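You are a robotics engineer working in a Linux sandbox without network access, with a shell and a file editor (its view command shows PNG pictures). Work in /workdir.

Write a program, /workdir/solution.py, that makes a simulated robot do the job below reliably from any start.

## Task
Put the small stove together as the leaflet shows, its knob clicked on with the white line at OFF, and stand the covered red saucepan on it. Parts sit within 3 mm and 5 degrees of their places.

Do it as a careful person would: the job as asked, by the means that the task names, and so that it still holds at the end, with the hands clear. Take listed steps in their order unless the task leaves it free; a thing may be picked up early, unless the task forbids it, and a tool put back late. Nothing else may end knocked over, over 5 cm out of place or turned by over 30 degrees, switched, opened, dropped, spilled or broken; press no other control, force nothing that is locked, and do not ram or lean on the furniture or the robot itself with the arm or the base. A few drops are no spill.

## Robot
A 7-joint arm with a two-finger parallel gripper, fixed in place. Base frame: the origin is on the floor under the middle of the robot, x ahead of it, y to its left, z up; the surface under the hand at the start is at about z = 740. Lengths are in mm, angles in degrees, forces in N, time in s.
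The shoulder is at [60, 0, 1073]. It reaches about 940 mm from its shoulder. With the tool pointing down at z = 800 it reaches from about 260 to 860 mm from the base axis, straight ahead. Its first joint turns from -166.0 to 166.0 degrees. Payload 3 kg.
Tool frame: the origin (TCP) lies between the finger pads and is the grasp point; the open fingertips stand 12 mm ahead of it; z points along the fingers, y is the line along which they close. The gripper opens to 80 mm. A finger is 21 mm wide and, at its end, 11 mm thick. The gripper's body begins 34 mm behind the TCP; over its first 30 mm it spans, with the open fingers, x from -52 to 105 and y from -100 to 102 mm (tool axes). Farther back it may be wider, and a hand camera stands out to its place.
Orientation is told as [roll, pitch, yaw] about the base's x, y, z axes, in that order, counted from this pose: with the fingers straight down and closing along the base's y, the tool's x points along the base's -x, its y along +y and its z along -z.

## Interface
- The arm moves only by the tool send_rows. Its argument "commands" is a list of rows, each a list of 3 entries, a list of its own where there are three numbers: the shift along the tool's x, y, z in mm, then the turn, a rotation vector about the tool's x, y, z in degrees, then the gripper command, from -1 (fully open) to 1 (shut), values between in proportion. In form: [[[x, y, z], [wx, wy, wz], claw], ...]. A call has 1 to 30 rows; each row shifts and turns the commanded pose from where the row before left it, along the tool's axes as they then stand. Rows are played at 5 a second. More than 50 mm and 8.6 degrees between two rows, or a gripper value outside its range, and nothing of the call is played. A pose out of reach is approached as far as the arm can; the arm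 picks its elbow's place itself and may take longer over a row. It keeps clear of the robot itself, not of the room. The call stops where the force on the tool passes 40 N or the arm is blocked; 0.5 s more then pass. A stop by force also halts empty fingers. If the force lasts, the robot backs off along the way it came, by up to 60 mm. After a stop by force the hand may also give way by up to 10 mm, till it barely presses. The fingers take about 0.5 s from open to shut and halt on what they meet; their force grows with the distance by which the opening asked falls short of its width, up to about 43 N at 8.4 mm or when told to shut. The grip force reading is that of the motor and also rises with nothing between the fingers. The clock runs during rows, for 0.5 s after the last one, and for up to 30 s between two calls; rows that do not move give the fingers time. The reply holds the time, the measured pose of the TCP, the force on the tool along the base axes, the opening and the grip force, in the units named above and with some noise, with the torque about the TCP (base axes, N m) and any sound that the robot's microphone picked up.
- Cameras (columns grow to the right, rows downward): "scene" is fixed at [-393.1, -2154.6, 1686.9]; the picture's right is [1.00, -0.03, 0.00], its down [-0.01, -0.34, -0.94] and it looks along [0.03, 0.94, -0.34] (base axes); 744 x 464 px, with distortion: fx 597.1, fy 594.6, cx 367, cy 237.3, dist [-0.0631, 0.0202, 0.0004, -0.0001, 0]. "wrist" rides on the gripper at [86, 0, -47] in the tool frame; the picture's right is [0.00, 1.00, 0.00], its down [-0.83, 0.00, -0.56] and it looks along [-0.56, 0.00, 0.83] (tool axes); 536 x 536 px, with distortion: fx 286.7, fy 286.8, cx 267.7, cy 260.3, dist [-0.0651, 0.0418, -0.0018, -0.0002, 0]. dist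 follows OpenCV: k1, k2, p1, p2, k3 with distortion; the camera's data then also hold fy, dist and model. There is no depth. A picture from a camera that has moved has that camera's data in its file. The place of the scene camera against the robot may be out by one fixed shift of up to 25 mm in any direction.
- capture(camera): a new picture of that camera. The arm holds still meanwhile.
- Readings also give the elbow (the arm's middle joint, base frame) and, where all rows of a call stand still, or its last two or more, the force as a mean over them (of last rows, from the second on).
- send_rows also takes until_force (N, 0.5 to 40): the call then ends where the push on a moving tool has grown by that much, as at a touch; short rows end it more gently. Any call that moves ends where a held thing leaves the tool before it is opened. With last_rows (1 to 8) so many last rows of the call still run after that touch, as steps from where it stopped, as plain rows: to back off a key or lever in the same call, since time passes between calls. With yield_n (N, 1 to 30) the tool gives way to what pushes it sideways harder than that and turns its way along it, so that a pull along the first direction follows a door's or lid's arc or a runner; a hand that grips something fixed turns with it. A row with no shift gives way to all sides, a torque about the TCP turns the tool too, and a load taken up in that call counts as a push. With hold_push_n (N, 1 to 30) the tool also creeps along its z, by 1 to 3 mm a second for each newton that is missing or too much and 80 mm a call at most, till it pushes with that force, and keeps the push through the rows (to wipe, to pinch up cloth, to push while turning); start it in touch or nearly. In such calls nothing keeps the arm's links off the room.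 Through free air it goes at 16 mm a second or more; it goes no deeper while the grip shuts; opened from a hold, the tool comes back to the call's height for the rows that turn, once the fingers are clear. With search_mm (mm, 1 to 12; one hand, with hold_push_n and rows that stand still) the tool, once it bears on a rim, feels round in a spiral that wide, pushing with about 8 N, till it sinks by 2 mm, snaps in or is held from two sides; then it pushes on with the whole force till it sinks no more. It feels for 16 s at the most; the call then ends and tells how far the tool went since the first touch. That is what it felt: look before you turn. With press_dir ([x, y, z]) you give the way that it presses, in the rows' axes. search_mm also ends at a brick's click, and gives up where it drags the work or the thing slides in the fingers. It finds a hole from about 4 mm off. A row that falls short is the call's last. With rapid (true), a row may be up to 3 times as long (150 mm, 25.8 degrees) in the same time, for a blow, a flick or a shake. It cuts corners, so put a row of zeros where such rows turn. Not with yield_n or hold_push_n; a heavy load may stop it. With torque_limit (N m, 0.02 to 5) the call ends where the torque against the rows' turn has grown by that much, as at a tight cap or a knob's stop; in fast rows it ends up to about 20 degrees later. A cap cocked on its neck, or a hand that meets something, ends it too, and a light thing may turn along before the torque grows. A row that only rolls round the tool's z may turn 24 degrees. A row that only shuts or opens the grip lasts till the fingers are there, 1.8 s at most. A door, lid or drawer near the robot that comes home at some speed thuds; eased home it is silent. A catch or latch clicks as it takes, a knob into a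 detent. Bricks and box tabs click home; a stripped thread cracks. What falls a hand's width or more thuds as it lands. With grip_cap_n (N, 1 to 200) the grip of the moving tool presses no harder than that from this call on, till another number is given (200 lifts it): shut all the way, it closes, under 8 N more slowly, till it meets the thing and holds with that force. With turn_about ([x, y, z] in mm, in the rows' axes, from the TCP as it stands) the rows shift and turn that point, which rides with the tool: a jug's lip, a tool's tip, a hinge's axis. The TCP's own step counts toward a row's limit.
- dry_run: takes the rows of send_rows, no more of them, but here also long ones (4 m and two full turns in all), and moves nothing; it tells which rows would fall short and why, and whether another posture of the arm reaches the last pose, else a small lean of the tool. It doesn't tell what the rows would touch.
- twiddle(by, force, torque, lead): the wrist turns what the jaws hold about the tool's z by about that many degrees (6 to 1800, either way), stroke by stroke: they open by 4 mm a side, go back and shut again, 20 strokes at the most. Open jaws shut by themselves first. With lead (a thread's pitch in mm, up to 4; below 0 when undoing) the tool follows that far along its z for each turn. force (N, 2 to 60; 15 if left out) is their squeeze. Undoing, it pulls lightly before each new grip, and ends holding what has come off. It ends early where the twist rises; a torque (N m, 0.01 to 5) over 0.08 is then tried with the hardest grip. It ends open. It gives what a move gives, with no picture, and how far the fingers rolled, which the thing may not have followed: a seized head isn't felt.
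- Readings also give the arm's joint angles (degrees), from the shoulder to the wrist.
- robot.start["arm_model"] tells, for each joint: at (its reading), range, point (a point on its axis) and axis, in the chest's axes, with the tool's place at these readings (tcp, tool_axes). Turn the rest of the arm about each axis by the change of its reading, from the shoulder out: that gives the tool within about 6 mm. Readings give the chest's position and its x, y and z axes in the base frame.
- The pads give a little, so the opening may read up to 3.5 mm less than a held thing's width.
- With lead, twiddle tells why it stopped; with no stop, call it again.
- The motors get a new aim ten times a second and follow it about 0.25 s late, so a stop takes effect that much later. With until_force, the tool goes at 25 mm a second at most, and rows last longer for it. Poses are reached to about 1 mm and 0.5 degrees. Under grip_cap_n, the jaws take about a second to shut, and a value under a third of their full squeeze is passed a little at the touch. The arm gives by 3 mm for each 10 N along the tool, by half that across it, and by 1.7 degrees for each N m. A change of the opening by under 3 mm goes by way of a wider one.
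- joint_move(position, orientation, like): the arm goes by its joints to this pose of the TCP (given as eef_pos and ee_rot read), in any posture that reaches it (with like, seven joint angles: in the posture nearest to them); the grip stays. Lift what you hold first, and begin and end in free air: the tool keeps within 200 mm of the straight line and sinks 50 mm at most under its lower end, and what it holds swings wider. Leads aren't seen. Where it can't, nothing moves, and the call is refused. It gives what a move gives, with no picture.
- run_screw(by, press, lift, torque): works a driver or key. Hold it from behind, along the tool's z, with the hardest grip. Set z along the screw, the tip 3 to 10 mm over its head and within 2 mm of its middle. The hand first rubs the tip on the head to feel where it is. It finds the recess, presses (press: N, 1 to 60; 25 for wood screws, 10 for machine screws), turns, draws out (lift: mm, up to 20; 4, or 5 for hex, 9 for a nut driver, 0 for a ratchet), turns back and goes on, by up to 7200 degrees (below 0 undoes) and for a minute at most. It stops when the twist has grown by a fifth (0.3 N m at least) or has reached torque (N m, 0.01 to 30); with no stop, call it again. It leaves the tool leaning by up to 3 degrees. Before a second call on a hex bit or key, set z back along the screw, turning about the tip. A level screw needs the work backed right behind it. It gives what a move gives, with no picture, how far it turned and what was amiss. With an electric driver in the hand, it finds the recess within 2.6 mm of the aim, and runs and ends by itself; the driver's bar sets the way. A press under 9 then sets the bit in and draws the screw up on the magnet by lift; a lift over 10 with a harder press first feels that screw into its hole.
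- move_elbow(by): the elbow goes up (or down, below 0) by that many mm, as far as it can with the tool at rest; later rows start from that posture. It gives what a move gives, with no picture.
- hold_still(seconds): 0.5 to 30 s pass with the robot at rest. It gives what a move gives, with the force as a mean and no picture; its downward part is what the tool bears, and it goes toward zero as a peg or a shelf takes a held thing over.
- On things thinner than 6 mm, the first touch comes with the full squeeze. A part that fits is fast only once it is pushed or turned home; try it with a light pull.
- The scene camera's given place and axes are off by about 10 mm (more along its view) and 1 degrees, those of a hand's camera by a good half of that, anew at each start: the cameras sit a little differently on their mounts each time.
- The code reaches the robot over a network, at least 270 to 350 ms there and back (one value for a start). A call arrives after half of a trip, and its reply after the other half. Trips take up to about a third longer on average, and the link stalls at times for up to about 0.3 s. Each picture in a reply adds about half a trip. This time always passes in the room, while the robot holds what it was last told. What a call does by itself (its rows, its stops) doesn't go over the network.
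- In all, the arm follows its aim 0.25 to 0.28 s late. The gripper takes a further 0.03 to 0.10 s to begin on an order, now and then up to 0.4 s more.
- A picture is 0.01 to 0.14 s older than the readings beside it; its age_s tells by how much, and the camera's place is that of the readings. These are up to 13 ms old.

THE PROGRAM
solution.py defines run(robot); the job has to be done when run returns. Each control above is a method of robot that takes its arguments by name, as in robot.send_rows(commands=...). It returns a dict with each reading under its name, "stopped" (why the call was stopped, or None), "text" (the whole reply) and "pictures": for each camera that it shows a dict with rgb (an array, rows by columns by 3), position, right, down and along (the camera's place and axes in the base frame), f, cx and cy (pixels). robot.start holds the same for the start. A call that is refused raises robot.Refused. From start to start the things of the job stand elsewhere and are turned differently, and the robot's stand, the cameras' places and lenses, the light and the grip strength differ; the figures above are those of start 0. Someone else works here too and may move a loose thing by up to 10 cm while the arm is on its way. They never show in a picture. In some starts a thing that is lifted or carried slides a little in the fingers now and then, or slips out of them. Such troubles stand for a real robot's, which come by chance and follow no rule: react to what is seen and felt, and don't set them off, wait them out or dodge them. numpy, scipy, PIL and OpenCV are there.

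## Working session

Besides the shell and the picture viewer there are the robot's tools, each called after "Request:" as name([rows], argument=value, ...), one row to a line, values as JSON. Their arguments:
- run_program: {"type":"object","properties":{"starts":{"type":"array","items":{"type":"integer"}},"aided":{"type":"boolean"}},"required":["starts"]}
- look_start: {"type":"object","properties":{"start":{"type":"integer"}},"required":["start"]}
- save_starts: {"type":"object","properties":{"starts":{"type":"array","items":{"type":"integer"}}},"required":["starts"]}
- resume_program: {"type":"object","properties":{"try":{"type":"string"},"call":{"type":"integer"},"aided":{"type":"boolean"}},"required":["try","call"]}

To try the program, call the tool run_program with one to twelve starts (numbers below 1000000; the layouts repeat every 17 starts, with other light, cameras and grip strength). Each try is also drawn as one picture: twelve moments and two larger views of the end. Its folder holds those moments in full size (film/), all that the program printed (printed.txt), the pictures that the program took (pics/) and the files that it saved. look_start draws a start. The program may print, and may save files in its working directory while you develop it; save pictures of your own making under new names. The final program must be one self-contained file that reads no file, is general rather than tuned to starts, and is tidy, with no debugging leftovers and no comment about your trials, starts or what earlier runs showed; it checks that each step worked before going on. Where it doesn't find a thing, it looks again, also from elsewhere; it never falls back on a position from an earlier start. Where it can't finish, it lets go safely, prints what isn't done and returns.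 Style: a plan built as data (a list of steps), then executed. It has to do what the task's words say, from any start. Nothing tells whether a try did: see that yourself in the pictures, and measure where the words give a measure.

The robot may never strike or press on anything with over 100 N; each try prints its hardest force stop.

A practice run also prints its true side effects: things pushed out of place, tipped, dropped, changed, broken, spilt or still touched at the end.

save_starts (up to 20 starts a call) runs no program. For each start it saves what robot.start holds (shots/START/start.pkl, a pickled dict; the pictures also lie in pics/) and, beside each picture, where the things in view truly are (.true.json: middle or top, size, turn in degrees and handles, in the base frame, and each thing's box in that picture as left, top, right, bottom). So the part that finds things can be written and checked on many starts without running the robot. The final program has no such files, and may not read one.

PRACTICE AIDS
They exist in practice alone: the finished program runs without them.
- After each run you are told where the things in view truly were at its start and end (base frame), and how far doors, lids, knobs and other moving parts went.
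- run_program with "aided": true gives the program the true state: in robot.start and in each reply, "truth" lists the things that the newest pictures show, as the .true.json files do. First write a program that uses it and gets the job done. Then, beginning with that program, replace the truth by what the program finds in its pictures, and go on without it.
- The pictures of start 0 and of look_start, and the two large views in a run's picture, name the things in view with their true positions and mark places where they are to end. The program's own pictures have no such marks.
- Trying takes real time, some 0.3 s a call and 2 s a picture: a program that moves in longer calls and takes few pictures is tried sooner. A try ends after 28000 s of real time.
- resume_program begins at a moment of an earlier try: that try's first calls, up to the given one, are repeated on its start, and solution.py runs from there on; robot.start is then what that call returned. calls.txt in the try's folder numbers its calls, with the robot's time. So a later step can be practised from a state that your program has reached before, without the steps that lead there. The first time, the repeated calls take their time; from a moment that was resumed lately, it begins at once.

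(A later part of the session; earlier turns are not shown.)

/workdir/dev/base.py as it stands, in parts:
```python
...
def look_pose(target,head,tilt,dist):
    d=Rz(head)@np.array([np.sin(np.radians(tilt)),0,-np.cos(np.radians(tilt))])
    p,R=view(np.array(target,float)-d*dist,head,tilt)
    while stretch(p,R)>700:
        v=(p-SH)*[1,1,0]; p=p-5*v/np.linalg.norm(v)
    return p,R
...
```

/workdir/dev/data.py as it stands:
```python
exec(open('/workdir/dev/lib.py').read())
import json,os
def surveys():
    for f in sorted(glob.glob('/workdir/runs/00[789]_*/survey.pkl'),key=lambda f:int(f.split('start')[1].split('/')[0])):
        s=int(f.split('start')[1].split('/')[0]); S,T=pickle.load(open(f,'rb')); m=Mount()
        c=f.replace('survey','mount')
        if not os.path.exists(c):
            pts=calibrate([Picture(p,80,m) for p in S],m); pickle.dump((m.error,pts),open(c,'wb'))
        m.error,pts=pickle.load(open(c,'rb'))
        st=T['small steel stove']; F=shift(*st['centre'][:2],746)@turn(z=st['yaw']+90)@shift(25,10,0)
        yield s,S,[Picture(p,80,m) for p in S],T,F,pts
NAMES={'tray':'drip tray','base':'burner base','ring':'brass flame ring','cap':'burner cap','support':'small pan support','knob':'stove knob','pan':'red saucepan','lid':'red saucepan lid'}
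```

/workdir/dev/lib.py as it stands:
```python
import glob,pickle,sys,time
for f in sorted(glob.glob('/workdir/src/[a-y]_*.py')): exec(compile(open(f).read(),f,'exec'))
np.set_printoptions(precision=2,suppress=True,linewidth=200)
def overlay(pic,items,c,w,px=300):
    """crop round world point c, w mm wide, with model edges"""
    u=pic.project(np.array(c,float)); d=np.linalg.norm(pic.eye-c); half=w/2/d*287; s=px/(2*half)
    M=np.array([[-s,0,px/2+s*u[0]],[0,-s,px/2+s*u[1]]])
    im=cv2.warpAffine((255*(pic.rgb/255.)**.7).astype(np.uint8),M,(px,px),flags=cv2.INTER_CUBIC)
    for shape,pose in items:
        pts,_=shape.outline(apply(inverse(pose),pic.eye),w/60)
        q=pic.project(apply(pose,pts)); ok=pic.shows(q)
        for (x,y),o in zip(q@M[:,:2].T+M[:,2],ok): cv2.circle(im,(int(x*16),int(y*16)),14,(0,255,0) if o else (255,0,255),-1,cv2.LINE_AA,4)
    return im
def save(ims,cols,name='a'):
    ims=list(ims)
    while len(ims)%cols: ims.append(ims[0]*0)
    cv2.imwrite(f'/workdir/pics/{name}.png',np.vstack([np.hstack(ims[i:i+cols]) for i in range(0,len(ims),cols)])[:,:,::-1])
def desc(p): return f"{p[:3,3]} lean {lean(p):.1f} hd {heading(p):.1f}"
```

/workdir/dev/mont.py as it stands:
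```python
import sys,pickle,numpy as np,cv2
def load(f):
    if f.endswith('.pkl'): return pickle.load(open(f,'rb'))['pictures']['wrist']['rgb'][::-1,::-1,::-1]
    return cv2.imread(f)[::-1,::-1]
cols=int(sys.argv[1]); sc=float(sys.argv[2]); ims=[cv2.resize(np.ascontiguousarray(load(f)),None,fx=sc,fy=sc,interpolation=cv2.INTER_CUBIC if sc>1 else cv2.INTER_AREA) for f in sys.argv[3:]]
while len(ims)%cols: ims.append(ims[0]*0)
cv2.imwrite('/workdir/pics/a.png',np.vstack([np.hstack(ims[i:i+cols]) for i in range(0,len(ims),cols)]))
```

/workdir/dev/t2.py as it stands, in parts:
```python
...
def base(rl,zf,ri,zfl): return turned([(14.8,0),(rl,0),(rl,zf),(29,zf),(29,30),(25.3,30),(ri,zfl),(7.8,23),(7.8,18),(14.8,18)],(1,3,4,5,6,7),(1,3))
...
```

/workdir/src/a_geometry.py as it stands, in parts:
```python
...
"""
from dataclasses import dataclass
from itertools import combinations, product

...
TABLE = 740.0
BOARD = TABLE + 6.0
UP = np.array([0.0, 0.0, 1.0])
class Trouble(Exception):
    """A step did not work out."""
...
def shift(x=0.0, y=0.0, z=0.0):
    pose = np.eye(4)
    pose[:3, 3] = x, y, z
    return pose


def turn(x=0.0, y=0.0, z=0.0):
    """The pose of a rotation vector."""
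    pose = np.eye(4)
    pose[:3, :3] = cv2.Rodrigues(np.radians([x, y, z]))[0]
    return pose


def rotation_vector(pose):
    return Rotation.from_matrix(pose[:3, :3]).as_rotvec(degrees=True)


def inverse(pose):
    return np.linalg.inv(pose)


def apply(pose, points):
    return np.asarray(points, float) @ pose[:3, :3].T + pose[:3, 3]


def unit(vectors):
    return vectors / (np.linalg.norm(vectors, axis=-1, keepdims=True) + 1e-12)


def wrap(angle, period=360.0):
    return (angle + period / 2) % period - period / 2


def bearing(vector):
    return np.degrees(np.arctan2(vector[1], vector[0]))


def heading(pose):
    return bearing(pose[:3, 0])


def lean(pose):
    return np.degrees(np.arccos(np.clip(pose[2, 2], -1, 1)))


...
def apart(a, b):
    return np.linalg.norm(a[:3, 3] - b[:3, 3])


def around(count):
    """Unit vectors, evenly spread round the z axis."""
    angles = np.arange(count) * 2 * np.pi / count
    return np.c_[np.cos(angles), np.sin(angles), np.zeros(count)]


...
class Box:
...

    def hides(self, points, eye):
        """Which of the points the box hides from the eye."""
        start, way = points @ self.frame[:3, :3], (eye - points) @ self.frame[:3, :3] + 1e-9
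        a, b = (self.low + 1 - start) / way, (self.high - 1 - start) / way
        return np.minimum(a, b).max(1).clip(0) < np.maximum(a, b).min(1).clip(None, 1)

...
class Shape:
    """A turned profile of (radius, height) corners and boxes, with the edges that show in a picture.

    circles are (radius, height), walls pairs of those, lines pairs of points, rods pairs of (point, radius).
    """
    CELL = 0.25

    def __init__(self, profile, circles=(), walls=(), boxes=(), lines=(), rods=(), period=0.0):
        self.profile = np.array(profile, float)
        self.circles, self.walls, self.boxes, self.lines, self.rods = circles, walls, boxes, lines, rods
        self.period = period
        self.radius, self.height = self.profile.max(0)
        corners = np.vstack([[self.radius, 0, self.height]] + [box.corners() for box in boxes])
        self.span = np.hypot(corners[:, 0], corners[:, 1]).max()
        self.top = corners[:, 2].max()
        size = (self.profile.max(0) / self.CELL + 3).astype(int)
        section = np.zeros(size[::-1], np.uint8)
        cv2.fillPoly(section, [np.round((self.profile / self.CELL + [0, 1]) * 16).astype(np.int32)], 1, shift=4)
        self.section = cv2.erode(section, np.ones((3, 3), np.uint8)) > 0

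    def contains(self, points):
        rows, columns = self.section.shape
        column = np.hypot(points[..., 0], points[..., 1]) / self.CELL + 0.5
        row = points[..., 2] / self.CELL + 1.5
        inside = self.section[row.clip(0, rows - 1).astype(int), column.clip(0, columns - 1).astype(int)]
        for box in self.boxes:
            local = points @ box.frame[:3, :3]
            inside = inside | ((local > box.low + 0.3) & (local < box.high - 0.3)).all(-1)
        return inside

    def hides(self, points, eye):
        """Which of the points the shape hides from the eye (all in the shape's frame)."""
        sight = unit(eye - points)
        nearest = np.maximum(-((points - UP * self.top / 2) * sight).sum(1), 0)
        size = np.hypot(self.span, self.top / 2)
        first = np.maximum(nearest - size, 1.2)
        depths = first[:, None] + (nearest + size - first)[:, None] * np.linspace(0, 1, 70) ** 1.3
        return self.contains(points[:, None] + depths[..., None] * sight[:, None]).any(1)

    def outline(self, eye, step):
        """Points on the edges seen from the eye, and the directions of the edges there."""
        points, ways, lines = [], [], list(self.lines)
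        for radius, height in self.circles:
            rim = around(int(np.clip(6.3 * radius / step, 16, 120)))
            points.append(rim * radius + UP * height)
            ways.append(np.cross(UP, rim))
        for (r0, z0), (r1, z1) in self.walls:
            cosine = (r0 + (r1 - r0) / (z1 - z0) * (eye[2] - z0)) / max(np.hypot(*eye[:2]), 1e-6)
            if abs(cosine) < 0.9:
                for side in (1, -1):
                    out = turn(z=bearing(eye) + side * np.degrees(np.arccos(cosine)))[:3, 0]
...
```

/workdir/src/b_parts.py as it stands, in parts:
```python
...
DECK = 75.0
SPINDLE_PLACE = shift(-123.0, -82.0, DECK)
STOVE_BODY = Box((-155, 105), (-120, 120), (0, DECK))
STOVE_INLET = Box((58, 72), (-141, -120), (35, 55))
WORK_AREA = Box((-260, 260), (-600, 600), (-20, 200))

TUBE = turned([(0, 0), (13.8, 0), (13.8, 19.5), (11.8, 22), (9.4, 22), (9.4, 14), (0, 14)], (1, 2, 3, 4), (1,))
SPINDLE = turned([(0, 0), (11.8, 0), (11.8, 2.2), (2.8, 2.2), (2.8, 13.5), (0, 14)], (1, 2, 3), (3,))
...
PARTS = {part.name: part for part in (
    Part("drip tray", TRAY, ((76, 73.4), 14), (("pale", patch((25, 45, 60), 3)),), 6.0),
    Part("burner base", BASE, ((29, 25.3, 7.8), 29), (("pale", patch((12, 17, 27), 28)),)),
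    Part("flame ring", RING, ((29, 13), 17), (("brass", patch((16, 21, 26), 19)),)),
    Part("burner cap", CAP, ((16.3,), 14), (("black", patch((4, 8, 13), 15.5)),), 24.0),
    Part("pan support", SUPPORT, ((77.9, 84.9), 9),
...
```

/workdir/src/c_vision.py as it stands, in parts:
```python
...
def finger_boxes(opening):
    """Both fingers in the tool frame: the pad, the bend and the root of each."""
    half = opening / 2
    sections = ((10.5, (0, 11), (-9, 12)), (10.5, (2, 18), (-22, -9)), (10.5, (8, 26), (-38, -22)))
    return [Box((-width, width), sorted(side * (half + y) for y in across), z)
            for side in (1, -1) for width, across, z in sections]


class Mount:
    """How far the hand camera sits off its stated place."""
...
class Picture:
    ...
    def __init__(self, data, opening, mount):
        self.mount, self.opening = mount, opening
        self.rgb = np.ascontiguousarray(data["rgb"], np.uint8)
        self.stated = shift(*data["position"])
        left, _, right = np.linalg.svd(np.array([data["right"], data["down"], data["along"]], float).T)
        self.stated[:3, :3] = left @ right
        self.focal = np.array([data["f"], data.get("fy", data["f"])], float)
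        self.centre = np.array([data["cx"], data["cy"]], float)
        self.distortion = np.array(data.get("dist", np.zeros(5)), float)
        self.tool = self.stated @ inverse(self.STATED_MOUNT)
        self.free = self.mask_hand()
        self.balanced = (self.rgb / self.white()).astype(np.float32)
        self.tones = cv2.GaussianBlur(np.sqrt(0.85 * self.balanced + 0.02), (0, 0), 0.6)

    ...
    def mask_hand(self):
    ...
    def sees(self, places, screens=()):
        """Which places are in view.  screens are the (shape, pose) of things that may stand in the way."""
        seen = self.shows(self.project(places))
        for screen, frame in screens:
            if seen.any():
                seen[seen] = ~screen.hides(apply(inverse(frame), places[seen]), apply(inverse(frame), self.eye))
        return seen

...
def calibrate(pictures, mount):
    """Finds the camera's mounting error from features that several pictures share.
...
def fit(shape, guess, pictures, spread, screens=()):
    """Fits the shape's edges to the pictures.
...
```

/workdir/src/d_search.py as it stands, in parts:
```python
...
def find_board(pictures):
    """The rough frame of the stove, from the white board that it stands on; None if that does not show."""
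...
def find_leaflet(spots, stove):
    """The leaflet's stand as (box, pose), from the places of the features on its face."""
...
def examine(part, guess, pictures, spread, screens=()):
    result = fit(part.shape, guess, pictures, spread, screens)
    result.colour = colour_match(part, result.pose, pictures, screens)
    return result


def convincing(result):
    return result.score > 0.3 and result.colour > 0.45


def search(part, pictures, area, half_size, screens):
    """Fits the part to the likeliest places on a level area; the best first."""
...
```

```bash
cd /workdir; python3 - <<'E'
import re
s=open('src/a_geometry.py').read()
old=s[s.index("    CELL = 0.25"):s.index("    def hides(self, points, eye):\n        \"\"\"Which of the points the shape")]
new='''    CELL = 0.25
    MARGIN = 40.0

    def __init__(self, profile, circles=(), walls=(), boxes=(), lines=(), rods=(), period=0.0):
        self.profile = np.array(profile, float)
        self.circles, self.walls, self.boxes, self.lines, self.rods = circles, walls, boxes, lines, rods
        self.period = period
        self.radius, self.height = self.profile.max(0)
        corners = np.vstack([[self.radius, 0, self.height]] + [box.corners() for box in boxes])
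        self.span = np.hypot(corners[:, 0], corners[:, 1]).max()
        self.top = corners[:, 2].max()
        size = np.array([self.height + 2 * self.MARGIN, self.radius + self.MARGIN]) / self.CELL
        section = np.zeros(size.astype(int), np.uint8)
        cv2.fillPoly(section, [np.round((self.profile + [0, self.MARGIN]) / self.CELL * 16).astype(np.int32)], 1, shift=4)
        outside, inside = (cv2.distanceTransform(mask, cv2.DIST_L2, 5) for mask in (1 - section, section))
        self.gaps = (outside - inside) * self.CELL

    def profile_distance(self, points):
        rows, columns = self.gaps.shape
        column = np.hypot(points[..., 0], points[..., 1]) / self.CELL + 0.5
        row = (points[..., 2] + self.MARGIN) / self.CELL + 0.5
        return self.gaps[row.clip(0, rows - 1).astype(int), column.clip(0, columns - 1).astype(int)]

    def distance(self, points):
        return np.min([self.profile_distance(points)] + [box.distance(points) for box in self.boxes], axis=0)

    def contains(self, points):
        inside = self.profile_distance(points) < -0.4
        for box in self.boxes:
            local = points @ box.frame[:3, :3]
            inside = inside | ((local > box.low + 0.3) & (local < box.high - 0.3)).all(-1)
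        return inside

    def surface(self, step):
        rims = [around(int(6.3 * radius / step) + 4) * radius + UP * height for radius, height in self.profile]
        return np.vstack(rims + [box.surface(step) for box in self.boxes])

'''
s=s.replace(old,new)
s=s.replace('''def around(count):''','''def angle_between(a, b):
    return np.linalg.norm(rotation_vector(inverse(a) @ b))


def around(count):''')
open('src/a_geometry.py','w').write(s)
E
cat > src/e_arm.py <<'E'


# ---------------------------------------------------------------- the arm

SHOULDER = np.array([60.0, 0.0, 1073.0])
DOWN = turn(y=180)
FULLY_OPEN = 80.0
FINGERTIP = 12.0


def wrist_of(tool):
    return apply(tool, [0, 0, -207]) - SHOULDER


def attitude(tool):
    """The tool's lean from straight down, as a rotation vector, and its yaw within the last joint's range."""
    level = tool @ DOWN
    swing = unit(np.cross(UP, level[:3, 2])) * lean(level)
    middle = bearing(wrist_of(tool)) + 45
    return swing, middle + wrap(heading(turn(*-swing) @ level) - middle)


def stretch(tool):
    wrist = wrist_of(tool)
    along = wrist @ tool[:3, 2]
    return np.hypot(np.linalg.norm(wrist - along * tool[:3, 2]) - 88, along)


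def twist(tool):
    """How far the last joint is from the middle of its range."""
    return abs(attitude(tool)[1] - bearing(wrist_of(tool)) - 45)


def reachable(tool):
    return stretch(tool) < 708 and twist(tool) < 155 and np.hypot(*wrist_of(tool)[:2]) > 230


def course(start, end, stride):
    """The poses on the way from start to end, at most a stride apart, setting off and arriving gently."""
    (swing_a, yaw_a), (swing_b, yaw_b) = attitude(start), attitude(end)
    count = int(max(apart(start, end) / stride, np.linalg.norm([*(swing_b - swing_a), yaw_b - yaw_a]) / 7.5)) + 1
    steps = np.ones(count) if stride < 10 or count < 2 else np.r_[1 / 3, 2 / 3, np.ones(count - 1), 2 / 3, 1 / 3]
    return [shift(*start[:3, 3] + t * (end - start)[:3, 3]) @ turn(*swing_a + t * (swing_b - swing_a))
            @ turn(z=yaw_a + t * (yaw_b - yaw_a)) @ DOWN for t in np.cumsum(steps) / steps.sum()]


def viewpoint(target, towards, tilt, distance):
    """The tool pose from which the camera looks at the target, along a heading and a tilt off straight down."""
    tool = shift(*target) @ turn(z=towards) @ turn(y=-tilt) @ shift(z=distance) @ turn(x=180) @ turn(z=-90)
    tool = tool @ inverse(Picture.STATED_MOUNT)
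    for _ in range(80):
        if stretch(tool) > 700:
            tool = shift(*-5 * unit(wrist_of(tool))) @ tool
    return tool


class Arm:
    def __init__(self, robot):
        self.robot = robot
        self.mount = Mount()
        self.bias = np.eye(4)
        self.read(robot.start)
        self.claw = 1 - self.opening / 40

    @property
    def pose(self):
        """The tool's pose, reckoned as the pictures reckon it."""
        return self.reading @ self.bias

    def read(self, reply):
        self.reading = shift(*reply["eef_pos"])
        self.reading[:3, :3] = Rotation.from_euler("xyz", reply["ee_rot"], degrees=True).as_matrix() @ DOWN[:3, :3]
        self.opening = reply["grip_width"]
        self.force = np.array(reply["contact_force"], float)
        return reply

    def play(self, changes, **options):
        """Plays changes of pose as rows.  Returns why they were stopped, or None."""
        rows = [[change[:3, 3].tolist(), rotation_vector(change).tolist(), float(np.clip(self.claw, -1, 1))]
                for change in changes]
        for first in range(0, len(rows), 30):
            stopped = self.read(self.robot.send_rows(commands=rows[first:first + 30], **options))["stopped"]
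            if stopped:
                return stopped
        return None

    def follow(self, goals, stride, **options):
        poses = [self.pose]
        for goal in goals:
            poses += course(poses[-1], goal, stride)
        return self.play([inverse(a) @ b for a, b in zip(poses, poses[1:])], **options)

    def move(self, *goals, stride=40.0, **options):
        stopped = self.follow(goals, stride, **options)
        if stopped:
            raise Trouble(f"the arm was stopped: {stopped}")
        if apart(self.pose, goals[-1]) > 12 or angle_between(self.pose, goals[-1]) > 4:
            raise Trouble("the arm fell short of a pose")

    def settle(self, goal, **options):
        """Moves to the goal and takes out what is left of the arm's error."""
        for _ in range(4):
            if apart(self.pose, goal) > 0.3 or angle_between(self.pose, goal) > 0.3:
                self.move(goal, stride=8.0, **options)

    def grip(self, opening, **options):
        self.claw = 1 - opening / 40
        self.play([np.eye(4)], **options)

    def picture(self):
        data = self.robot.capture(camera="wrist")["pictures"]["wrist"]
        picture = Picture(data, self.opening, self.mount)
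        self.bias = inverse(self.reading) @ picture.tool
        return picture
E
cat > dev/t5.py <<'E'
exec(open('/workdir/dev/lib.py').read())
import importlib.util
sp=importlib.util.spec_from_file_location('b','/workdir/dev/base.py'); b=importlib.util.module_from_spec(sp); sp.loader.exec_module(b)
print(b.look_pose([500,100,746],30,20,400)); print(viewpoint([500,100,746],30,20,400))
S,T=pickle.load(open('/workdir/runs/007_start0/survey.pkl','rb'))
for p in S:
    P=Picture(p,80,Mount()); m=shift(*p['pose'][0]); m[:3,:3]=p['pose'][1]; d=inverse(m)@P.tool; print(d[:3,3],rotation_vector(d),p['position'],p['right'])
E
python3 dev/t5.py
cat > dev/t6.py <<'E'
exec(open('/workdir/dev/data.py').read())
for s,S,P,T,F,pts in surveys():
    sh=apply(inverse(F),SHOULDER); lb,lp=find_leaflet(pts,F); l=inverse(F)@lp
    print(s,'sh',sh[:2].round(),'leaf',round(l[0,3]),round(heading(l)),end=' | ')
    for k in ('base','ring','cap','knob','support'):
        t=T.get(NAMES[k])
        if t: c=apply(inverse(F),t['centre']); print(k[:4],int(c[0]),int(c[1]),f"t{t['tilt']}",end='; ')
    print()
E
python3 dev/t6.py
```

```text
(array([ 443.74,   67.52, 1055.22]), array([[-0.84, -0.5 , -0.21],
       [-0.48,  0.87, -0.12],
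       [ 0.25,  0.  , -0.97]]))
[[  -0.84   -0.5    -0.21  443.46]
 [  -0.48    0.87   -0.12   67.36]
 [   0.25   -0.     -0.97 1054.99]
 [   0.      0.      0.      1.  ]]
[ 0.54 -0.67  0.35] [ 0.02 -0.11  0.01] [ 205.4  405.6 1224.3] [-0.94  0.34 -0.  ]
[ 0.28 -0.7   0.23] [ 0.09 -0.05  0.  ] [ 470.5  144.7 1220.1] [-0.34  0.94  0.  ]
[-0.24 -0.37  0.31] [0.13 0.02 0.05] [ 429.7 -216.9 1224.2] [0.5  0.86 0.  ]
[-0.37 -0.05  0.66] [ 0.01 -0.03 -0.09] [ 501.  -211.4 1136.5] [ 0.86  0.52 -0.  ]
[-0.   -0.07 -0.04] [-0.15  0.04  0.28] [ 298.4 -236.4 1077.8] [-0.02  1.   -0.  ]
[-0.65 -0.85  0.2 ] [-0.16  0.04  0.01] [ 296.3   64.8 1103.9] [-0.01  1.    0.  ]
[-0.47 -0.92  0.  ] [-0.1   0.01  0.1 ] [ 290.3  362.9 1079. ] [-0.02  1.    0.01]
[0.08 0.03 0.7 ] [-0.    0.03  0.21] [ 483.4  336.6 1138. ] [-0.94  0.33 -0.  ]
[ 0.35 -0.05 -0.11] [ 0.04 -0.1   0.07] [ 641.1  -32.5 1116.8] [-0.93 -0.36  0.  ]
[-0.92  0.87  0.35] [-0.03 -0.03  0.29] [ 705.7   69.9 1167.6] [ 0.01 -1.   -0.  ]
[ 0.3   0.08 -0.38] [ 0.04  0.09 -0.05] [ 717.6 -269.  1136.5] [-0.76 -0.65  0.  ]
0 sh [-458.  -59.] leaf 222 -2 | base 53 -405 t0; ring 147 -84 t0; cap -196 368 t0; knob 146 74 t0; supp 106 357 t0; 
1 sh [-602.  -18.] leaf 252 -2 | base 2 -427 t14; ring 119 -381 t0; cap -78 338 t0; knob 192 7 t0; supp 60 327 t0; 
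2 sh [-469. -110.] leaf 214 -2 | base 102 -430 t12; ring 158 -340 t15; cap 122 158 t0; knob 0 163 t0; supp 119 364 t4; 
3 sh [-627.  -25.] leaf 240 5 | base 13 -426 t14; ring 176 -132 t8; cap -101 335 t0; knob 152 195 t0; supp 97 328 t0; 
4 sh [-519.  -97.] leaf 232 -1 | base 143 -377 t0; ring 48 -479 t0; cap -49 390 t0; knob 164 188 t16; supp 83 388 t1; 
5 sh [-630. -146.] leaf 231 7 | base 19 -358 t0; ring 107 -381 t0; cap -146 429 t22; knob 140 133 t0; supp 60 327 t0; 
6 sh [-502. -118.] leaf 238 5 | base 27 -435 t10; ring 147 -385 t0; cap -55 494 t0; knob 166 100 t15; supp 82 346 t0; 
7 sh [-557.   32.] leaf 192 4 | base 138 -436 t10; ring 54 -409 t0; cap -203 429 t19; knob 7 271 t0; supp -18 435 t4; 
9 sh [-443.   18.] leaf 249 5 | base -2 -223 t0; ring 172 -450 t0; cap -209 411 t0; knob 121 181 t0; supp 86 361 t0; 
11 sh [-577.  -83.] leaf 231 -7 | base 6 -434 t11; ring 119 -379 t0; cap 185 214 t0; knob 104 185 t0; supp 62 414 t0; 
12 sh [-634.    9.] leaf 220 -6 | base 3 -401 t0; ring 120 -341 t0; cap -171 425 t31; knob 3 171 t0; supp 115 330 t0; 
13 sh [-502.  -18.] leaf 259 -2 | base 7 -448 t0; ring 199 -207 t0; cap -148 461 t0; knob 66 163 t0; supp 99 383 t4; 
15 sh [-566.   27.] leaf 262 0 | base 10 -408 t0; ring 170 -451 t0; cap -162 429 t20; knob 196 78 t0; supp 99 400 t3; 
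```

```bash
cd /workdir; cat > src/f_planning.py <<'E'


# ---------------------------------------------------------------- grasps and free space

HAND = np.vstack([box.surface(9.0) for box in (
    Box((-22, 22), (-102, 102), (-60, -35)), Box((-32, 32), (-102, 102), (-105, -60)),
    Box((-52, -22), (-17, 17), (-85, -38)), Box((22, 75), (-10, 10), (-85, -52)),
    Box((70, 105), (-15, 15), (-66, -31)))] + [Box((-50, 50), (-50, 50), (-280, -105)).surface(20.0)])


@cache
def finger_points(opening):
    return np.vstack([box.surface(4.0) for box in finger_boxes(opening)])


def clearance(points, obstacles):
    """The least distance of the points from the table and the obstacles, counted up to 40 mm."""
    least = min(40.0, points[:, 2].min() - TABLE)
    for shape, pose in obstacles:
        local = (points - pose[:3, 3]) @ pose[:3, :3]
        if isinstance(shape, Shape):
            local = local[(abs(local) < max(shape.span, shape.top) + least).all(1)]
        if len(local):
            least = min(least, shape.distance(local).min())
    return least


@dataclass(eq=False)
class Grasp:
    """The tool's pose in a part's frame, the width that it holds and the opening with which it comes."""
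    pose: np.ndarray
    width: float
    opening: float
    cost: float

    def crowding(self, place, obstacles, opening):
        """What the nearness of obstacles costs with the part at this place; infinite where the hand does not fit."""
        tool = place @ self.pose
        if not reachable(tool):
            return np.inf
        fingers = clearance(apply(tool, finger_points(opening)), obstacles)
        hand = clearance(apply(tool, HAND), obstacles) if fingers > 2 else 0.0
        if hand < 3:
            return np.inf
        return (max(0.0, 6 - fingers) ** 2 / 8 + max(0.0, 18 - hand) ** 2 / 40
                + max(0.0, stretch(tool) - 680) / 20 + (twist(tool) / 150) ** 4)


def grasps(spot, yaws, width, opening, tilts=(0, 10, -10, 20, -20, 30, 38), cost=0.0, base=np.eye(4)):
    """Grasps whose pads reach down to a spot, turned about the upright through it and tilted about their closing line."""
    return [Grasp(base @ shift(*spot) @ turn(z=yaw) @ shift(z=FINGERTIP / np.cos(np.radians(tilt))) @ turn(y=tilt) @ DOWN,
                  width, opening, cost + (tilt / 20) ** 2 * (2 if tilt < 0 else 1))
            for yaw in yaws for tilt in tilts]


ALL_ROUND = range(0, 360, 10)
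GRASPS = {
    "drip tray": [grasp for yaw in ALL_ROUND
                  for grasp in grasps((0, 0, 0), (90, 270), 2.6, 22, (0, 15, 30),
                                      base=turn(z=yaw) @ shift(69.8, 0, 4.8) @ turn(y=24))],
    "burner base": grasps((0, 0, 15), ALL_ROUND, 58, 78) + grasps((0, 0, 21), ALL_ROUND, 58, 72, cost=1.5),
    "flame ring": grasps((0, 0, 7.5), ALL_ROUND, 58, 78) + grasps((0, 0, 8.5), range(0, 360, 5), 58, 70, cost=1.5),
    "burner cap": grasps((0, 0, 7.2), ALL_ROUND, 32.6, 50),
    "pan support": [grasp for yaw in (0, 90, 180, 270) for facing, cost in ((180, 0.0), (0, 2.0))
                    for grasp in grasps((46, 0, 51), (facing,), 4.4, 22, cost=cost, base=turn(z=yaw))],
    "knob": (grasps((0, 0, 16), (0, 180), 11, 28) + grasps((0, 0, 16), (90, 270), 28.8, 44, cost=1.0)
             + grasps((0, 0, 4), ALL_ROUND, 31.6, 48, cost=3.0)),
    "saucepan": grasps((97, 0, 54), (180,), 17, 40) + grasps((97, 0, 54), (0,), 17, 40, cost=1.0),
    "lid": grasps((0, 0, 23), ALL_ROUND, 25.2, 46),
}
E
sed -i 's/^from itertools import combinations, product/from functools import cache\nfrom itertools import combinations, product/' src/a_geometry.py
python3 -c "
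exec(open('dev/lib.py').read())
print(len(HAND),len(finger_points(20)),{k:len(v) for k,v in GRASPS.items()}); import sys; print(sys.version)"; cat runs/009_start13/printed.txt | tail -30 | cut -c1-300; ls runs/009_start13/pics | tail -3; cat runs/009_start13/pics/142_wrist.json
```

```text
1770 936 {'drip tray': 216, 'burner base': 504, 'flame ring': 756, 'burner cap': 252, 'pan support': 56, 'knob': 280, 'saucepan': 14, 'lid': 252}
3.13.15 (main, Aug  5 2026, 12:25:43) [GCC 15.3.0]
206_wrist.png
212_wrist.json
212_wrist.png
{"position": [728.1, -374.8, 811.6], "right": [-0.9847, 0.1747, 0.0015], "down": [0.1244, 0.6954, 0.7077], "along": [0.1226, 0.697, -0.7065], "f": 286.7, "cx": 267.7, "cy": 260.3, "fy": 286.8, "dist": [-0.0651, 0.0418, -0.0018, -0.0002, 0], "model": "radial", "age_s": 0.033}
```

```bash
cd /workdir; cat dev/close.py; python3 - <<'E'
import pickle
d=pickle.load(open('/workdir/runs/009_start13/close.pkl','rb'))
print(type(d), d.keys() if isinstance(d,dict) else len(d))
if isinstance(d,dict):
    for k,v in d.items(): print(k,len(v))
E
tail -25 runs/009_start13/solution.py
```

```text
import sys; sys.path.insert(0,'dev')
from ba import *
S,T=pickle.load(open('runs/009_start13/survey.pkl','rb')); Cl,T=pickle.load(open('runs/009_start13/close.pkl','rb'))
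P=S+Cl; x=solve(P,pairs(P)); solve(S,pairs(S))
for p in P:
    A=np.array([p['right'],p['down'],p['along']]).T; p['position']=p['position']+A@x[:3]
    A=A@Rot.from_rotvec(np.radians(x[3:6])).as_matrix(); p['right'],p['down'],p['along']=A.T
pickle.dump((S,Cl,T),open('dev/cl13.pkl','wb'))
<class 'tuple'> 2
    a.go([a.p[0],a.p[1],1150])
    for az in (70,20,-30):
        a.go(*look_pose(SH*[1,1,0]+Rz(az)@[560,0,740],az,15,500)); snap()
    st=T['small steel stove']; h=st['yaw']+90; R=Rz(h); o=np.array(st['centre'])+R@[25,10,0]; o[2]=746
    for u,v,hd,tilt,dist in [(20,-350,-60,12,400),(0,-300,0,34,400),(20,0,0,34,430),(0,300,0,34,400),(0,350,70,12,400),(50,100,110,30,430),(100,0,180,12,430),(80,-200,130,25,430)]:
        a.go(*look_pose(o+R@[u,v,0],h+hd,tilt,dist)); snap()
    pickle.dump((out,T),open('survey.pkl','wb')); out=[]
    def C(n): return np.array(T[n]['centre'])
    pan=C('red saucepan')-Rz(T['red saucepan']['yaw'])@[58,0,0]
    spin=o+R@[-120,-80,85]
    L=[('tube',o+[0,0,85],[(0,5,170),(0,62,150),(90,40,130)]),('spin',spin,[(0,5,150),(0,66,140),(90,40,120)]),
       ('tray',C('drip tray'),[(0,5,200),(0,45,190),(0,72,260)]),('cap',C('burner cap'),[(0,5,150),(0,40,130),(0,72,200)]),
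       ('base',C('burner base'),[(0,5,150),(0,40,140),(0,72,200)]),('ring',C('brass flame ring'),[(180,15,150),(100,40,140),(80,72,200)]),
       ('knob',C('stove knob'),[(0,5,190),(0,30,180),(-90,60,200)]),('supp',C('small pan support'),[(180,15,240),(0,40,230),(0,72,290)]),
       ('lid',C('red saucepan lid'),[(0,5,200),(60,40,200),(100,60,230)]),('pan',pan,[(0,5,260),(0,40,260),(0,70,260)])]
    for n,c,vs in L:
        for hd,tilt,dist in vs:
            p,Rr=look_pose(c,h+hd,tilt,dist)
            if tilt>45:
                cam=p+Rr@CAM; p,Rr=view(cam,h+hd,45)
            a.go([a.p[0],a.p[1],980])
            y0=rpy_of(a.R)[2]; y0+=360*(y0<-100)
            if abs(h+hd-y0)>120: a.go(a.p,Rz((h+hd+y0)/2)@R0)
            a.go([p[0],p[1],980],Rr); a.go(p+[0,0,40]); a.go(p,until_force=4); snap(); out[-1]['name']=n
    pickle.dump((out,T),open('close.pkl','wb'))
```

```bash
cd /workdir; python3 - <<'E'
exec(open('dev/lib.py').read())
Cl,T=pickle.load(open('runs/009_start13/close.pkl','rb'))
ims=[np.ascontiguousarray(p['rgb'][::-1,::-1]) for p in Cl if p['name']=='tray'][1:]+[np.ascontiguousarray(p['rgb'][::-1,::-1]) for p in Cl if p['name']=='pan'][1:2]
save(ims,3)
E
```

```text
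(no output)
```

View /workdir/pics/a.png

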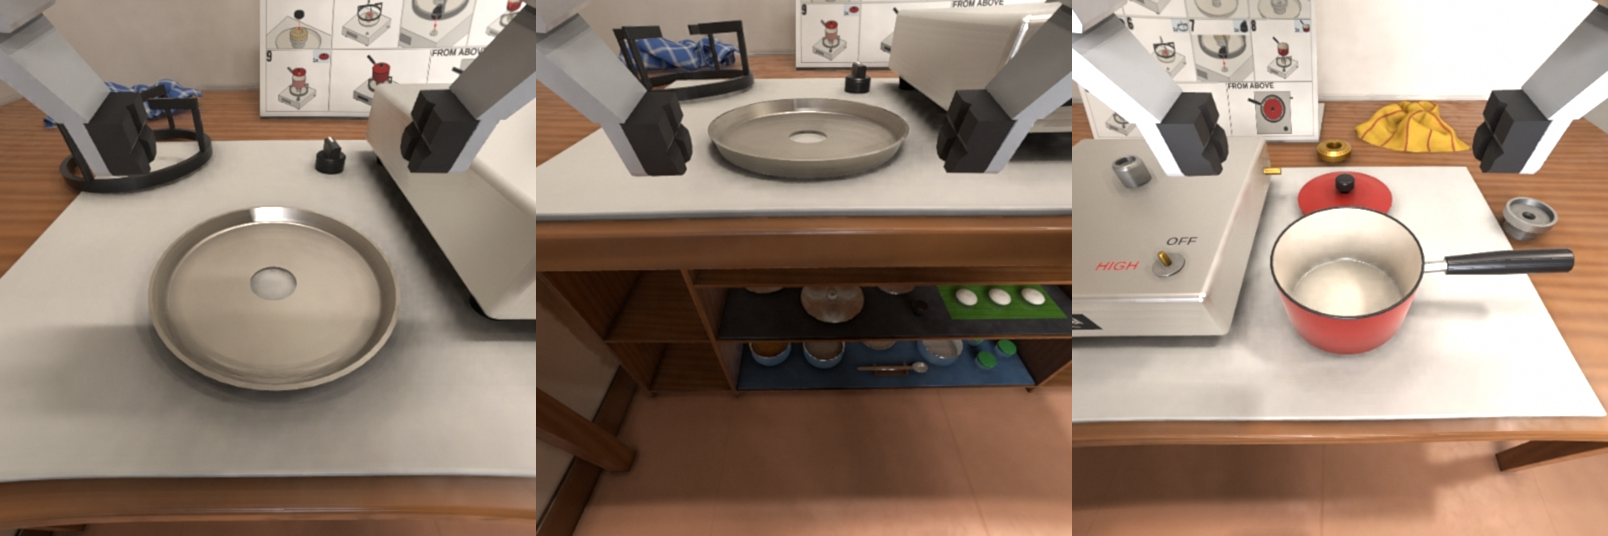

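```bash
cd /workdir; python3 - <<'E'
s=open('src/c_vision.py').read()
s=s.replace('''        self.free = self.mask_hand()
        self.balanced''','''        self.free = self.mask_hand()
        self.carried = []
        self.balanced''')
s=s.replace("        for screen, frame in screens:\n            if seen.any():","        for screen, frame in [*screens, *self.carried]:\n            if seen.any():")
open('src/c_vision.py','w').write(s)
s=open('src/b_parts.py').read()
s=s.replace('''WORK_AREA = Box((-260, 260), (-600, 600), (-20, 200))
''','''WORK_BOARD = Box((-215, 155), (-430, 410), (-6, 0))
''')
s+='''SHAPES = {"burner tube": TUBE, "spindle": SPINDLE, **{name: part.shape for name, part in PARTS.items()}}
'''
open('src/b_parts.py','w').write(s)
E
cat > src/g_job.py <<'E'


# ---------------------------------------------------------------- the job

@dataclass
class Step:
    """Puts a part onto something.

    height is that of the seated part above it, depth how far the part slides in on the way there.
    heading is the way it is to point in the stove's frame, push the force that seats it.
    """
    part: str
    onto: str
    height: float
    depth: float
    heading: float = None
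    push: float = 4.0


PLAN = [
    Step("drip tray", onto="burner tube", height=0.0, depth=22.0),
    Step("burner base", onto="burner tube", height=3.0, depth=19.0),
    Step("flame ring", onto="burner base", height=24.0, depth=6.0),
    Step("burner cap", onto="flame ring", height=13.5, depth=6.0),
    Step("pan support", onto="drip tray", height=0.0, depth=14.0, heading=45.0),
    Step("knob", onto="spindle", height=2.5, depth=12.0, heading=0.0, push=25.0),
    Step("saucepan", onto="pan support", height=64.0, depth=0.0, heading=70.0),
    Step("lid", onto="saucepan", height=62.5, depth=7.0),
]

# Views as (x, y, heading, tilt, distance) in the stove's frame.
SURVEY = [(20, -350, -60, 12, 400), (0, -300, 0, 34, 400), (20, 0, 0, 34, 430), (0, 300, 0, 34, 400),
          (0, 350, 70, 12, 400), (50, 100, 110, 30, 430), (100, 0, 180, 12, 430), (80, -200, 130, 25, 430)]
SEARCH_ORDER = ("saucepan", "lid", "pan support", "drip tray", "burner base", "flame ring", "knob", "burner cap")
ATTEMPTS = 5
HOVER = 130.0
REGRASP_COST = 12.0


def log(*words):
    print(*words)


class Job:
    def __init__(self, robot):
        self.arm = Arm(robot)
        self.stove = None
        self.fixtures = []
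        self.places = {}
        self.held = None

    # ------------------------------------------------------------ moving about

    def obstacles(self, *without):
        return self.fixtures + [(SHAPES[name], pose) for name, pose in self.places.items() if name not in without]

    def room(self, tool):
        """The free space round the hand, and what it holds, at this pose."""
        points = [HAND, finger_points(round(self.arm.opening))]
        if self.held:
            name, pose = self.held
            points.append(apply(pose, SHAPES[name].surface(8.0)))
        return clearance(apply(tool, np.vstack(points)), self.obstacles())

    def travel(self, goal):
        """Goes to the goal on the lowest way that is clear."""
        start = self.arm.pose
        needed = min(25.0, self.room(start) - 2, self.room(goal) - 2)
        routes = [[goal]] if apart(start, goal) < 150 else []
        for lift in (0, 40, 80, 140, 220):
            height = max(start[2, 3], goal[2, 3]) + lift
            routes.append([shift(z=height - end[2, 3]) @ end for end in (start, goal) if height > end[2, 3] + 5] + [goal])
        for route in routes:
            poses = [pose for a, b in zip([start] + route, route) for pose in course(a, b, 20.0)]
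            if all(self.room(pose) >= needed for pose in poses):
                return self.arm.move(*route, stride=30.0 if self.held else 45.0)
        raise Trouble("there is no clear way for the hand")

    def look(self, tool):
        self.travel(tool)
        return self.arm.picture()

    # ------------------------------------------------------------ finding things

    def find_stove(self):
        arm = self.arm
        arm.grip(FULLY_OPEN)
        arm.move(shift(z=max(0.0, 1150 - arm.pose[2, 3])) @ arm.pose)
        pictures = []
        for azimuths in ((70, 20, -30), (-70, -5, 45, 105)):
            for azimuth in azimuths:
                pictures.append(self.look(viewpoint(apply(shift(SHOULDER[0]) @ turn(z=azimuth), (560, 0, TABLE)), azimuth, 15, 500)))
            rough = find_board(pictures)
            if rough is not None:
                pictures += self.survey(rough)
                features = calibrate(pictures, arm.mount)
                self.stove = find_stove(pictures, rough)
            if self.stove is not None:
                break
        else:
            raise Trouble("the stove is not to be seen")
        self.fixtures = [(box, self.stove) for box in (STOVE_BODY, STOVE_INLET, WORK_BOARD)]
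        self.fixtures.append(find_leaflet(features, self.stove))
        self.places = {"burner tube": self.stove @ shift(z=DECK), "spindle": self.stove @ SPINDLE_PLACE}
        self.find_parts(SEARCH_ORDER, pictures, self.stove, (270, 600))

    def survey(self, frame):
        return [self.look(viewpoint(apply(frame, (x, y, 0)), heading(frame) + towards, tilt, distance))
                for x, y, towards, tilt, distance in SURVEY]

    def find_parts(self, names, pictures, area, half_size):
        for name in names:
            self.places.pop(name, None)
            others = self.obstacles()
            for result in search(PARTS[name], pictures, area @ shift(z=-3), half_size, others):
                middle = apply(result.pose, [[0, 0, SHAPES[name].height / 2]])
                if convincing(result) and all(apart(result.pose, pose) > 20 for pose in self.places.values()):
                    self.places[name] = result.pose
                    log("found", name, result)
                    break

    def find_again(self, name):
        """Looks for a part round the place where it was seen last, and then everywhere."""
        last = self.places.pop(name, None)
        if last is not None:
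            area = shift(*last[:2, 3], BOARD) @ turn(z=heading(self.stove))
            pictures = [self.look(viewpoint(area[:3, 3], heading(area) + towards, tilt, 360))
                        for towards, tilt in ((-20, 25), (70, 15), (160, 20))]
            self.find_parts([name], pictures, area, (170, 170))
        if name not in self.places:
            self.find_parts([name], self.survey(self.stove), self.stove, (350, 700))
        if name not in self.places:
            raise Trouble(f"the {name} is not to be seen")

    def measure(self, name, guess, pictures, spread):
        """The pose of a part that is expected near the guess; None if it is not there."""
        result = examine(PARTS[name], guess, pictures, spread, self.obstacles(name))
        log("  measure", name, result, inverse(guess) @ result.pose)
        return result.pose if convincing(result) else None

    # ------------------------------------------------------------ choosing grasps

    def seats(self, step):
        """The poses in which the step's part may sit."""
        middle = shift(*self.places[step.onto][:3, 3] + UP * step.height) @ turn(z=heading(self.stove))
        if step.heading is None:
            return [middle @ turn(z=yaw) for yaw in range(0, 360, 15)]
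        return [middle @ turn(z=step.heading + yaw) for yaw in np.arange(0, 360, SHAPES[step.part].period)]

    def best_seat(self, name, seats, grasp):
        """The cost and the number of the seat that suits a grasp best."""
        best = (np.inf, None)
        for number in np.argsort([twist(seat @ grasp.pose) for seat in seats]):
            cost = grasp.crowding(seats[number], self.obstacles(name), grasp.width + 6)
            if cost < best[0] - 0.05:
                best = (cost, number)
            if cost < 0.3:
                break
        return best

    def way_in(self, name, grasp):
        """The direction in which the hand can come to the grasp and leave with the part; None if there is none."""
        place, others = self.places[name], self.obstacles(name)
        tool = place @ grasp.pose
        hand = apply(tool, np.vstack([HAND, finger_points(grasp.opening)]))
        part = apply(place, SHAPES[name].surface(8.0))
        best = (2.0, None)
        for way in (UP, unit(UP - tool[:3, 2]), -tool[:3, 2]):
            offsets = [way * back for back in (8, 20, 35, 55, 80, HOVER)]
            room = min(min(clearance(hand + offset, others) for offset in offsets),
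                       min(clearance(part + offset, others) for offset in offsets[1:]))
            if room > best[0] + 1 and reachable(shift(*offsets[-1]) @ tool):
                best = (room, way)
        return best[1]

    def choose_grasp(self, step):
        name = step.part
        best = (np.inf, None, None)
        for grasp in sorted(GRASPS[name], key=lambda grasp: grasp.cost):
            if grasp.cost >= best[0]:
                break
            cost = grasp.cost + grasp.crowding(self.places[name], self.obstacles(name), grasp.opening)
            if cost < best[0]:
                cost += min(REGRASP_COST, self.best_seat(name, self.seats(step), grasp)[0])
            if cost < best[0]:
                way = self.way_in(name, grasp)
                if way is not None:
                    best = (cost, grasp, way)
        if best[1] is None:
            raise Trouble(f"the hand cannot get at the {name}")
        log("grasp", name, round(best[0], 2), self.places[name] @ best[1].pose @ DOWN, best[2].round(2))
        return best[1:]

    # ------------------------------------------------------------ handling

    def pick(self, step):
        name, arm = step.part, self.arm
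        if name not in self.places:
            self.find_again(name)
        grasp, way = self.choose_grasp(step)
        arm.grip(FULLY_OPEN)
        pictures = []
        for back in (HOVER, 50):
            pictures.append(self.look(shift(*way * back) @ self.places[name] @ grasp.pose))
            place = self.measure(name, self.places[name], pictures, (3, 3, 1.5, 4, 4, 6))
            if place is None:
                self.find_again(name)
                raise Trouble(f"the {name} was not where it had been")
            self.places[name] = place
        tool = place @ grasp.pose
        arm.grip(grasp.opening)
        arm.settle(shift(*way * 28) @ tool)
        arm.move(tool, stride=3.0, until_force=5)
        arm.settle(tool, until_force=5)
        arm.grip(0)
        log("  gripped", arm.opening, arm.force, inverse(tool) @ arm.pose)
        if not grasp.width - 5 < arm.opening < grasp.width + 3:
            raise Trouble(f"the fingers did not close on the {name}")
        self.held = (name, inverse(grasp.pose))
        del self.places[name]
        arm.move(shift(*way * 15) @ tool, stride=5.0)
        arm.move(shift(*way * HOVER) @ tool, stride=25.0)
        self.look_at_held()
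        return grasp

    def look_at_held(self):
        """Takes a picture and measures in it how the part sits in the fingers."""
        name, pose = self.held
        picture = self.arm.picture()
        place = self.measure(name, picture.tool @ pose, [picture], (2.5, 2.5, 2.5, 6, 6, 4))
        if place is not None:
            self.held = (name, inverse(picture.tool) @ place)
        picture.carried = [(SHAPES[name], picture.tool @ self.held[1])]
        return picture

    def place(self, step, grasp):
        name, arm = step.part, self.arm
        number = self.best_seat(name, self.seats(step), replace(grasp, pose=inverse(self.held[1])))[1]
        if number is None:
            raise Trouble(f"the {name} cannot be put on as it is held")

        def above(height):
            return shift(z=height) @ self.seats(step)[number] @ inverse(self.held[1])

        aside = unit(above(0)[:3, 0] * [1, 1, 0])
        pictures = []
        for back, height in ((60, 70), (25, 35)):
            self.travel(shift(*-aside * back) @ above(step.depth + height))
            pictures.append(self.look_at_held())
        guess = self.places[step.onto]
        result = fit(SHAPES[step.onto], guess, pictures, (1.5, 1.5, 0.5, 0.3, 0.3, 1), self.obstacles(step.onto))
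        log("  target", step.onto, result, inverse(guess) @ result.pose)
        if result.score > 0.4 and result.points > 60:
            self.places[step.onto] = result.pose
        arm.move(above(step.depth + 12), stride=15.0)
        arm.settle(above(step.depth + 5))
        stopped = arm.follow([above(-5)], 1.2, until_force=step.push)
        place = arm.pose @ self.held[1]
        log("  down", stopped, arm.force, inverse(self.seats(step)[number]) @ place)
        self.release(grasp.width + 10)
        self.places[name] = place
        tool = arm.pose
        arm.move(shift(z=25) @ tool, stride=5.0)
        arm.grip(FULLY_OPEN)
        pictures = [self.look(shift(z=height) @ tool) for height in (55, HOVER)]
        place = self.measure(name, self.seats(step)[number], pictures, (2, 2, 2, 2, 2, 3))
        if place is not None:
            self.places[name] = place

    def release(self, opening):
        self.arm.grip(opening)
        self.held = None
E
cat > dev/tail_dev.py <<'E'


# ================= development only
import pickle, time, traceback
np.set_printoptions(precision=2, suppress=True, linewidth=200)
def _fmt(w):
    if isinstance(w, Fit): return f"[s{w.score:.2f} c{w.colour:.2f} n{w.points}]"
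    if isinstance(w, np.ndarray) and w.shape == (4, 4): return f"({' '.join(f'{v:.1f}' for v in w[:3,3])}|{' '.join(f'{v:.1f}' for v in rotation_vector(w))})"
    if isinstance(w, np.ndarray): return "[" + " ".join(f"{v:.1f}" for v in w) + "]"
    return str(w)[:160]
CALLS = [0]
def log(*words): print(f"#{CALLS[0]}", *map(_fmt, words))
class Counting:
    def __init__(s, r): s._r = r; s.start = r.start; s.Refused = r.Refused
    def __getattr__(s, n):
        def f(**k):
            CALLS[0] += 1
            return getattr(s._r, n)(**k)
        return f
def dump(job, tag):
    pickle.dump(dict(stove=job.stove, leaflet=[(f[0].low, f[0].high, f[1]) for f in job.fixtures[3:]], places=job.places, held=job.held, error=job.arm.mount.error, claw=job.arm.claw, calls=CALLS[0]), open(f"state_{CALLS[0]}.pkl", "wb"))
    log("state", tag)
def load(job, path):
    d = pickle.load(open(path, "rb"))
    job.stove, job.places, job.held, job.arm.mount.error, job.arm.claw = d["stove"], d["places"], d["held"], d["error"], d["claw"]
    job.fixtures = [(box, job.stove) for box in (STOVE_BODY, STOVE_INLET, WORK_BOARD)] + [(Box(*zip(a, b)), p) for a, b, p in d["leaflet"]]
    CALLS[0] = d["calls"]
E
cat > dev/mk.sh <<'E'
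#!/bin/bash
# usage: dev/mk.sh [experiment file]
cd /workdir
if [ -n "$1" ]; then cat src/[a-y]_*.py dev/tail_dev.py "$1" > solution.py; else cat src/[a-z]_*.py > solution.py; fi
python3 -m py_compile solution.py && echo ok
E
chmod +x dev/mk.sh
sed -i 's/^from dataclasses import dataclass/from dataclasses import dataclass, replace/' src/a_geometry.py
cat > dev/x1.py <<'E'
GRASPS["drip tray"]=[grasp for yaw in ALL_ROUND for grasp in grasps((71.5, 0, 4.5), (90, 270), 4, 24, (0,), base=turn(z=yaw))]
def run(robot):
    job = Job(Counting(robot)); job.find_stove(); dump(job,'survey')
    log('stove',job.stove,job.arm.mount.error)
    # tube from several sides
    P=[]
    for hd,tilt in ((-90,40),(0,40),(90,40),(180,40),(45,15),(135,20)):
        P.append(job.look(viewpoint(job.places['burner tube'][:3,3]+UP*15,heading(job.stove)+hd,tilt,140)))
        r=fit(TUBE,job.places['burner tube'],P[-1:],(2,2,.01,0,0,0)); log('tube',hd,r,inverse(job.places['burner tube'])@r.pose,job.arm.bias)
    dump(job,'tube')
    job.pick(PLAN[0]); dump(job,'tray held')
E
dev/mk.sh dev/x1.py
```

```text
ok
```

Request:
run_program(starts=[0], aided=true)

```text
start 0: the program ran to its end; ended at 139 s after 53 calls; force stops 0; side effects: none; picture: runs/010_start0/film.png
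truly, at the start (base frame, mm): small steel stove middle [492.0, 57.0, 794.0], turned -89.0 degrees; drip tray middle [404.0, 294.0, 753.0], turned 91.0 degrees; burner base middle [577.0, -337.0, 761.0], turned -137.0 degrees; brass flame ring middle [666.0, -14.0, 756.0], turned -180.0 degrees; burner cap middle [314.0, 432.0, 754.0], turned 64.0 degrees; small pan support middle [617.0, 427.0, 778.0], turned 127.0 degrees; red saucepan middle [398.0, -276.0, 787.0], turned -84.0 degrees; red saucepan lid middle [580.0, -154.0, 764.0], turned 91.0 degrees; stove knob middle [662.0, 144.0, 760.0], turned 139.0 degrees; white work board middle [487.0, 67.0, 743.0], turned -89.0 degrees
truly, at the end (base frame, mm): small steel stove middle [492.0, 57.0, 794.0], turned -89.0 degrees; drip tray middle [431.0, 340.0, 753.0], turned 91.0 degrees; burner base middle [577.0, -337.0, 761.0], turned -137.0 degrees; brass flame ring middle [666.0, -14.0, 756.0], turned -180.0 degrees; burner cap middle [314.0, 432.0, 754.0], turned 64.0 degrees; small pan support middle [617.0, 427.0, 778.0], turned 127.0 degrees; red saucepan middle [398.0, -276.0, 787.0], turned -84.0 degrees; red saucepan lid middle [580.0, -154.0, 764.0], turned 91.0 degrees; white work board middle [487.0, 67.0, 743.0], turned -89.0 degrees; blue tea towel middle [820.0, 530.0, 758.0]
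#24 found saucepan [s0.85 c0.76 n902]
#24 found lid [s0.85 c0.82 n468]
#24 found pan support [s0.62 c0.83 n1824]
#24 found drip tray [s0.77 c1.00 n1323]
#24 found burner base [s0.71 c1.00 n531]
#24 found flame ring [s0.70 c0.98 n418]
#24 found knob [s0.66 c0.93 n243]
#24 found burner cap [s0.85 c0.82 n146]
#24 state survey
#24 stove (517.2 67.3 746.0|0.0 0.0 0.8) (4.9 0.1 1.3|-0.2 0.3 -0.2)
#27 tube -90 [s0.71 c0.00 n184] (0.0 0.3 -0.0|-0.0 -0.0 0.0) (-0.5 -0.3 -0.1|0.0 0.1 0.1)
#29 tube 0 [s0.70 c0.00 n182] (-0.5 0.1 -0.0|0.0 -0.0 -0.0) (-0.3 -0.5 0.1|-0.1 0.0 0.2)
#31 tube 90 [s0.63 c0.00 n184] (-0.1 -0.6 0.0|-0.0 0.0 -0.0) (0.3 -0.4 0.3|-0.0 -0.0 0.1)
#33 tube 180 [s0.66 c0.00 n184] (0.8 -0.5 -0.0|0.0 0.0 -0.0) (0.5 0.6 0.1|0.1 -0.1 0.1)
#35 tube 45 [s0.69 c0.00 n183] (-0.5 -0.4 -0.0|0.0 -0.0 0.0) (0.4 -0.7 0.0|-0.1 -0.0 0.0)
#37 tube 135 [s0.69 c0.00 n185] (0.3 -0.7 -0.0|0.0 -0.0 0.0) (0.4 -0.2 -0.0|0.0 -0.0 0.2)
#37 state tube
#37 grasp drip tray 0.46 (450.1 348.4 763.1|-0.2 -0.7 140.0) [0.0 0.0 1.0]
#40   measure drip tray [s0.70 c1.00 n400] (-0.1 -0.0 -0.5|-0.9 0.1 0.0)
#42   measure drip tray [s0.41 c0.99 n703] (0.0 0.0 -0.0|-0.0 0.1 0.0)
#50   gripped 0.1 [0.0 0.3 3.1] (-0.1 -0.1 0.3|-0.0 0.0 -0.1)
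#53   measure drip tray [s0.08 c0.39 n156] (-1.1 -0.7 1.6|3.4 -2.3 0.0)
#53 state tray held
```

```bash
cd /workdir; ls runs/010_start0/pics | grep png | tail -4; python3 dev/mont.py 3 0.9 $(ls runs/010_start0/pics/*wrist.png | tail -3); tail -18 runs/010_start0/calls.txt | cut -c1-220
```

```text
047_wrist.png
051_wrist.png
053_wrist.png
067_wrist.png
36 112.7 s send_rows
37 113.0 s capture
38 115.4 s send_rows
39 118.3 s send_rows
40 118.8 s capture
41 121.3 s send_rows
42 121.7 s capture
43 124.0 s send_rows
44 125.5 s send_rows
45 126.6 s send_rows
46 127.8 s send_rows
47 128.8 s send_rows
48 131.7 s send_rows
49 132.8 s send_rows
50 134.1 s send_rows
51 135.8 s send_rows
52 138.3 s send_rows
53 138.7 s capture
```

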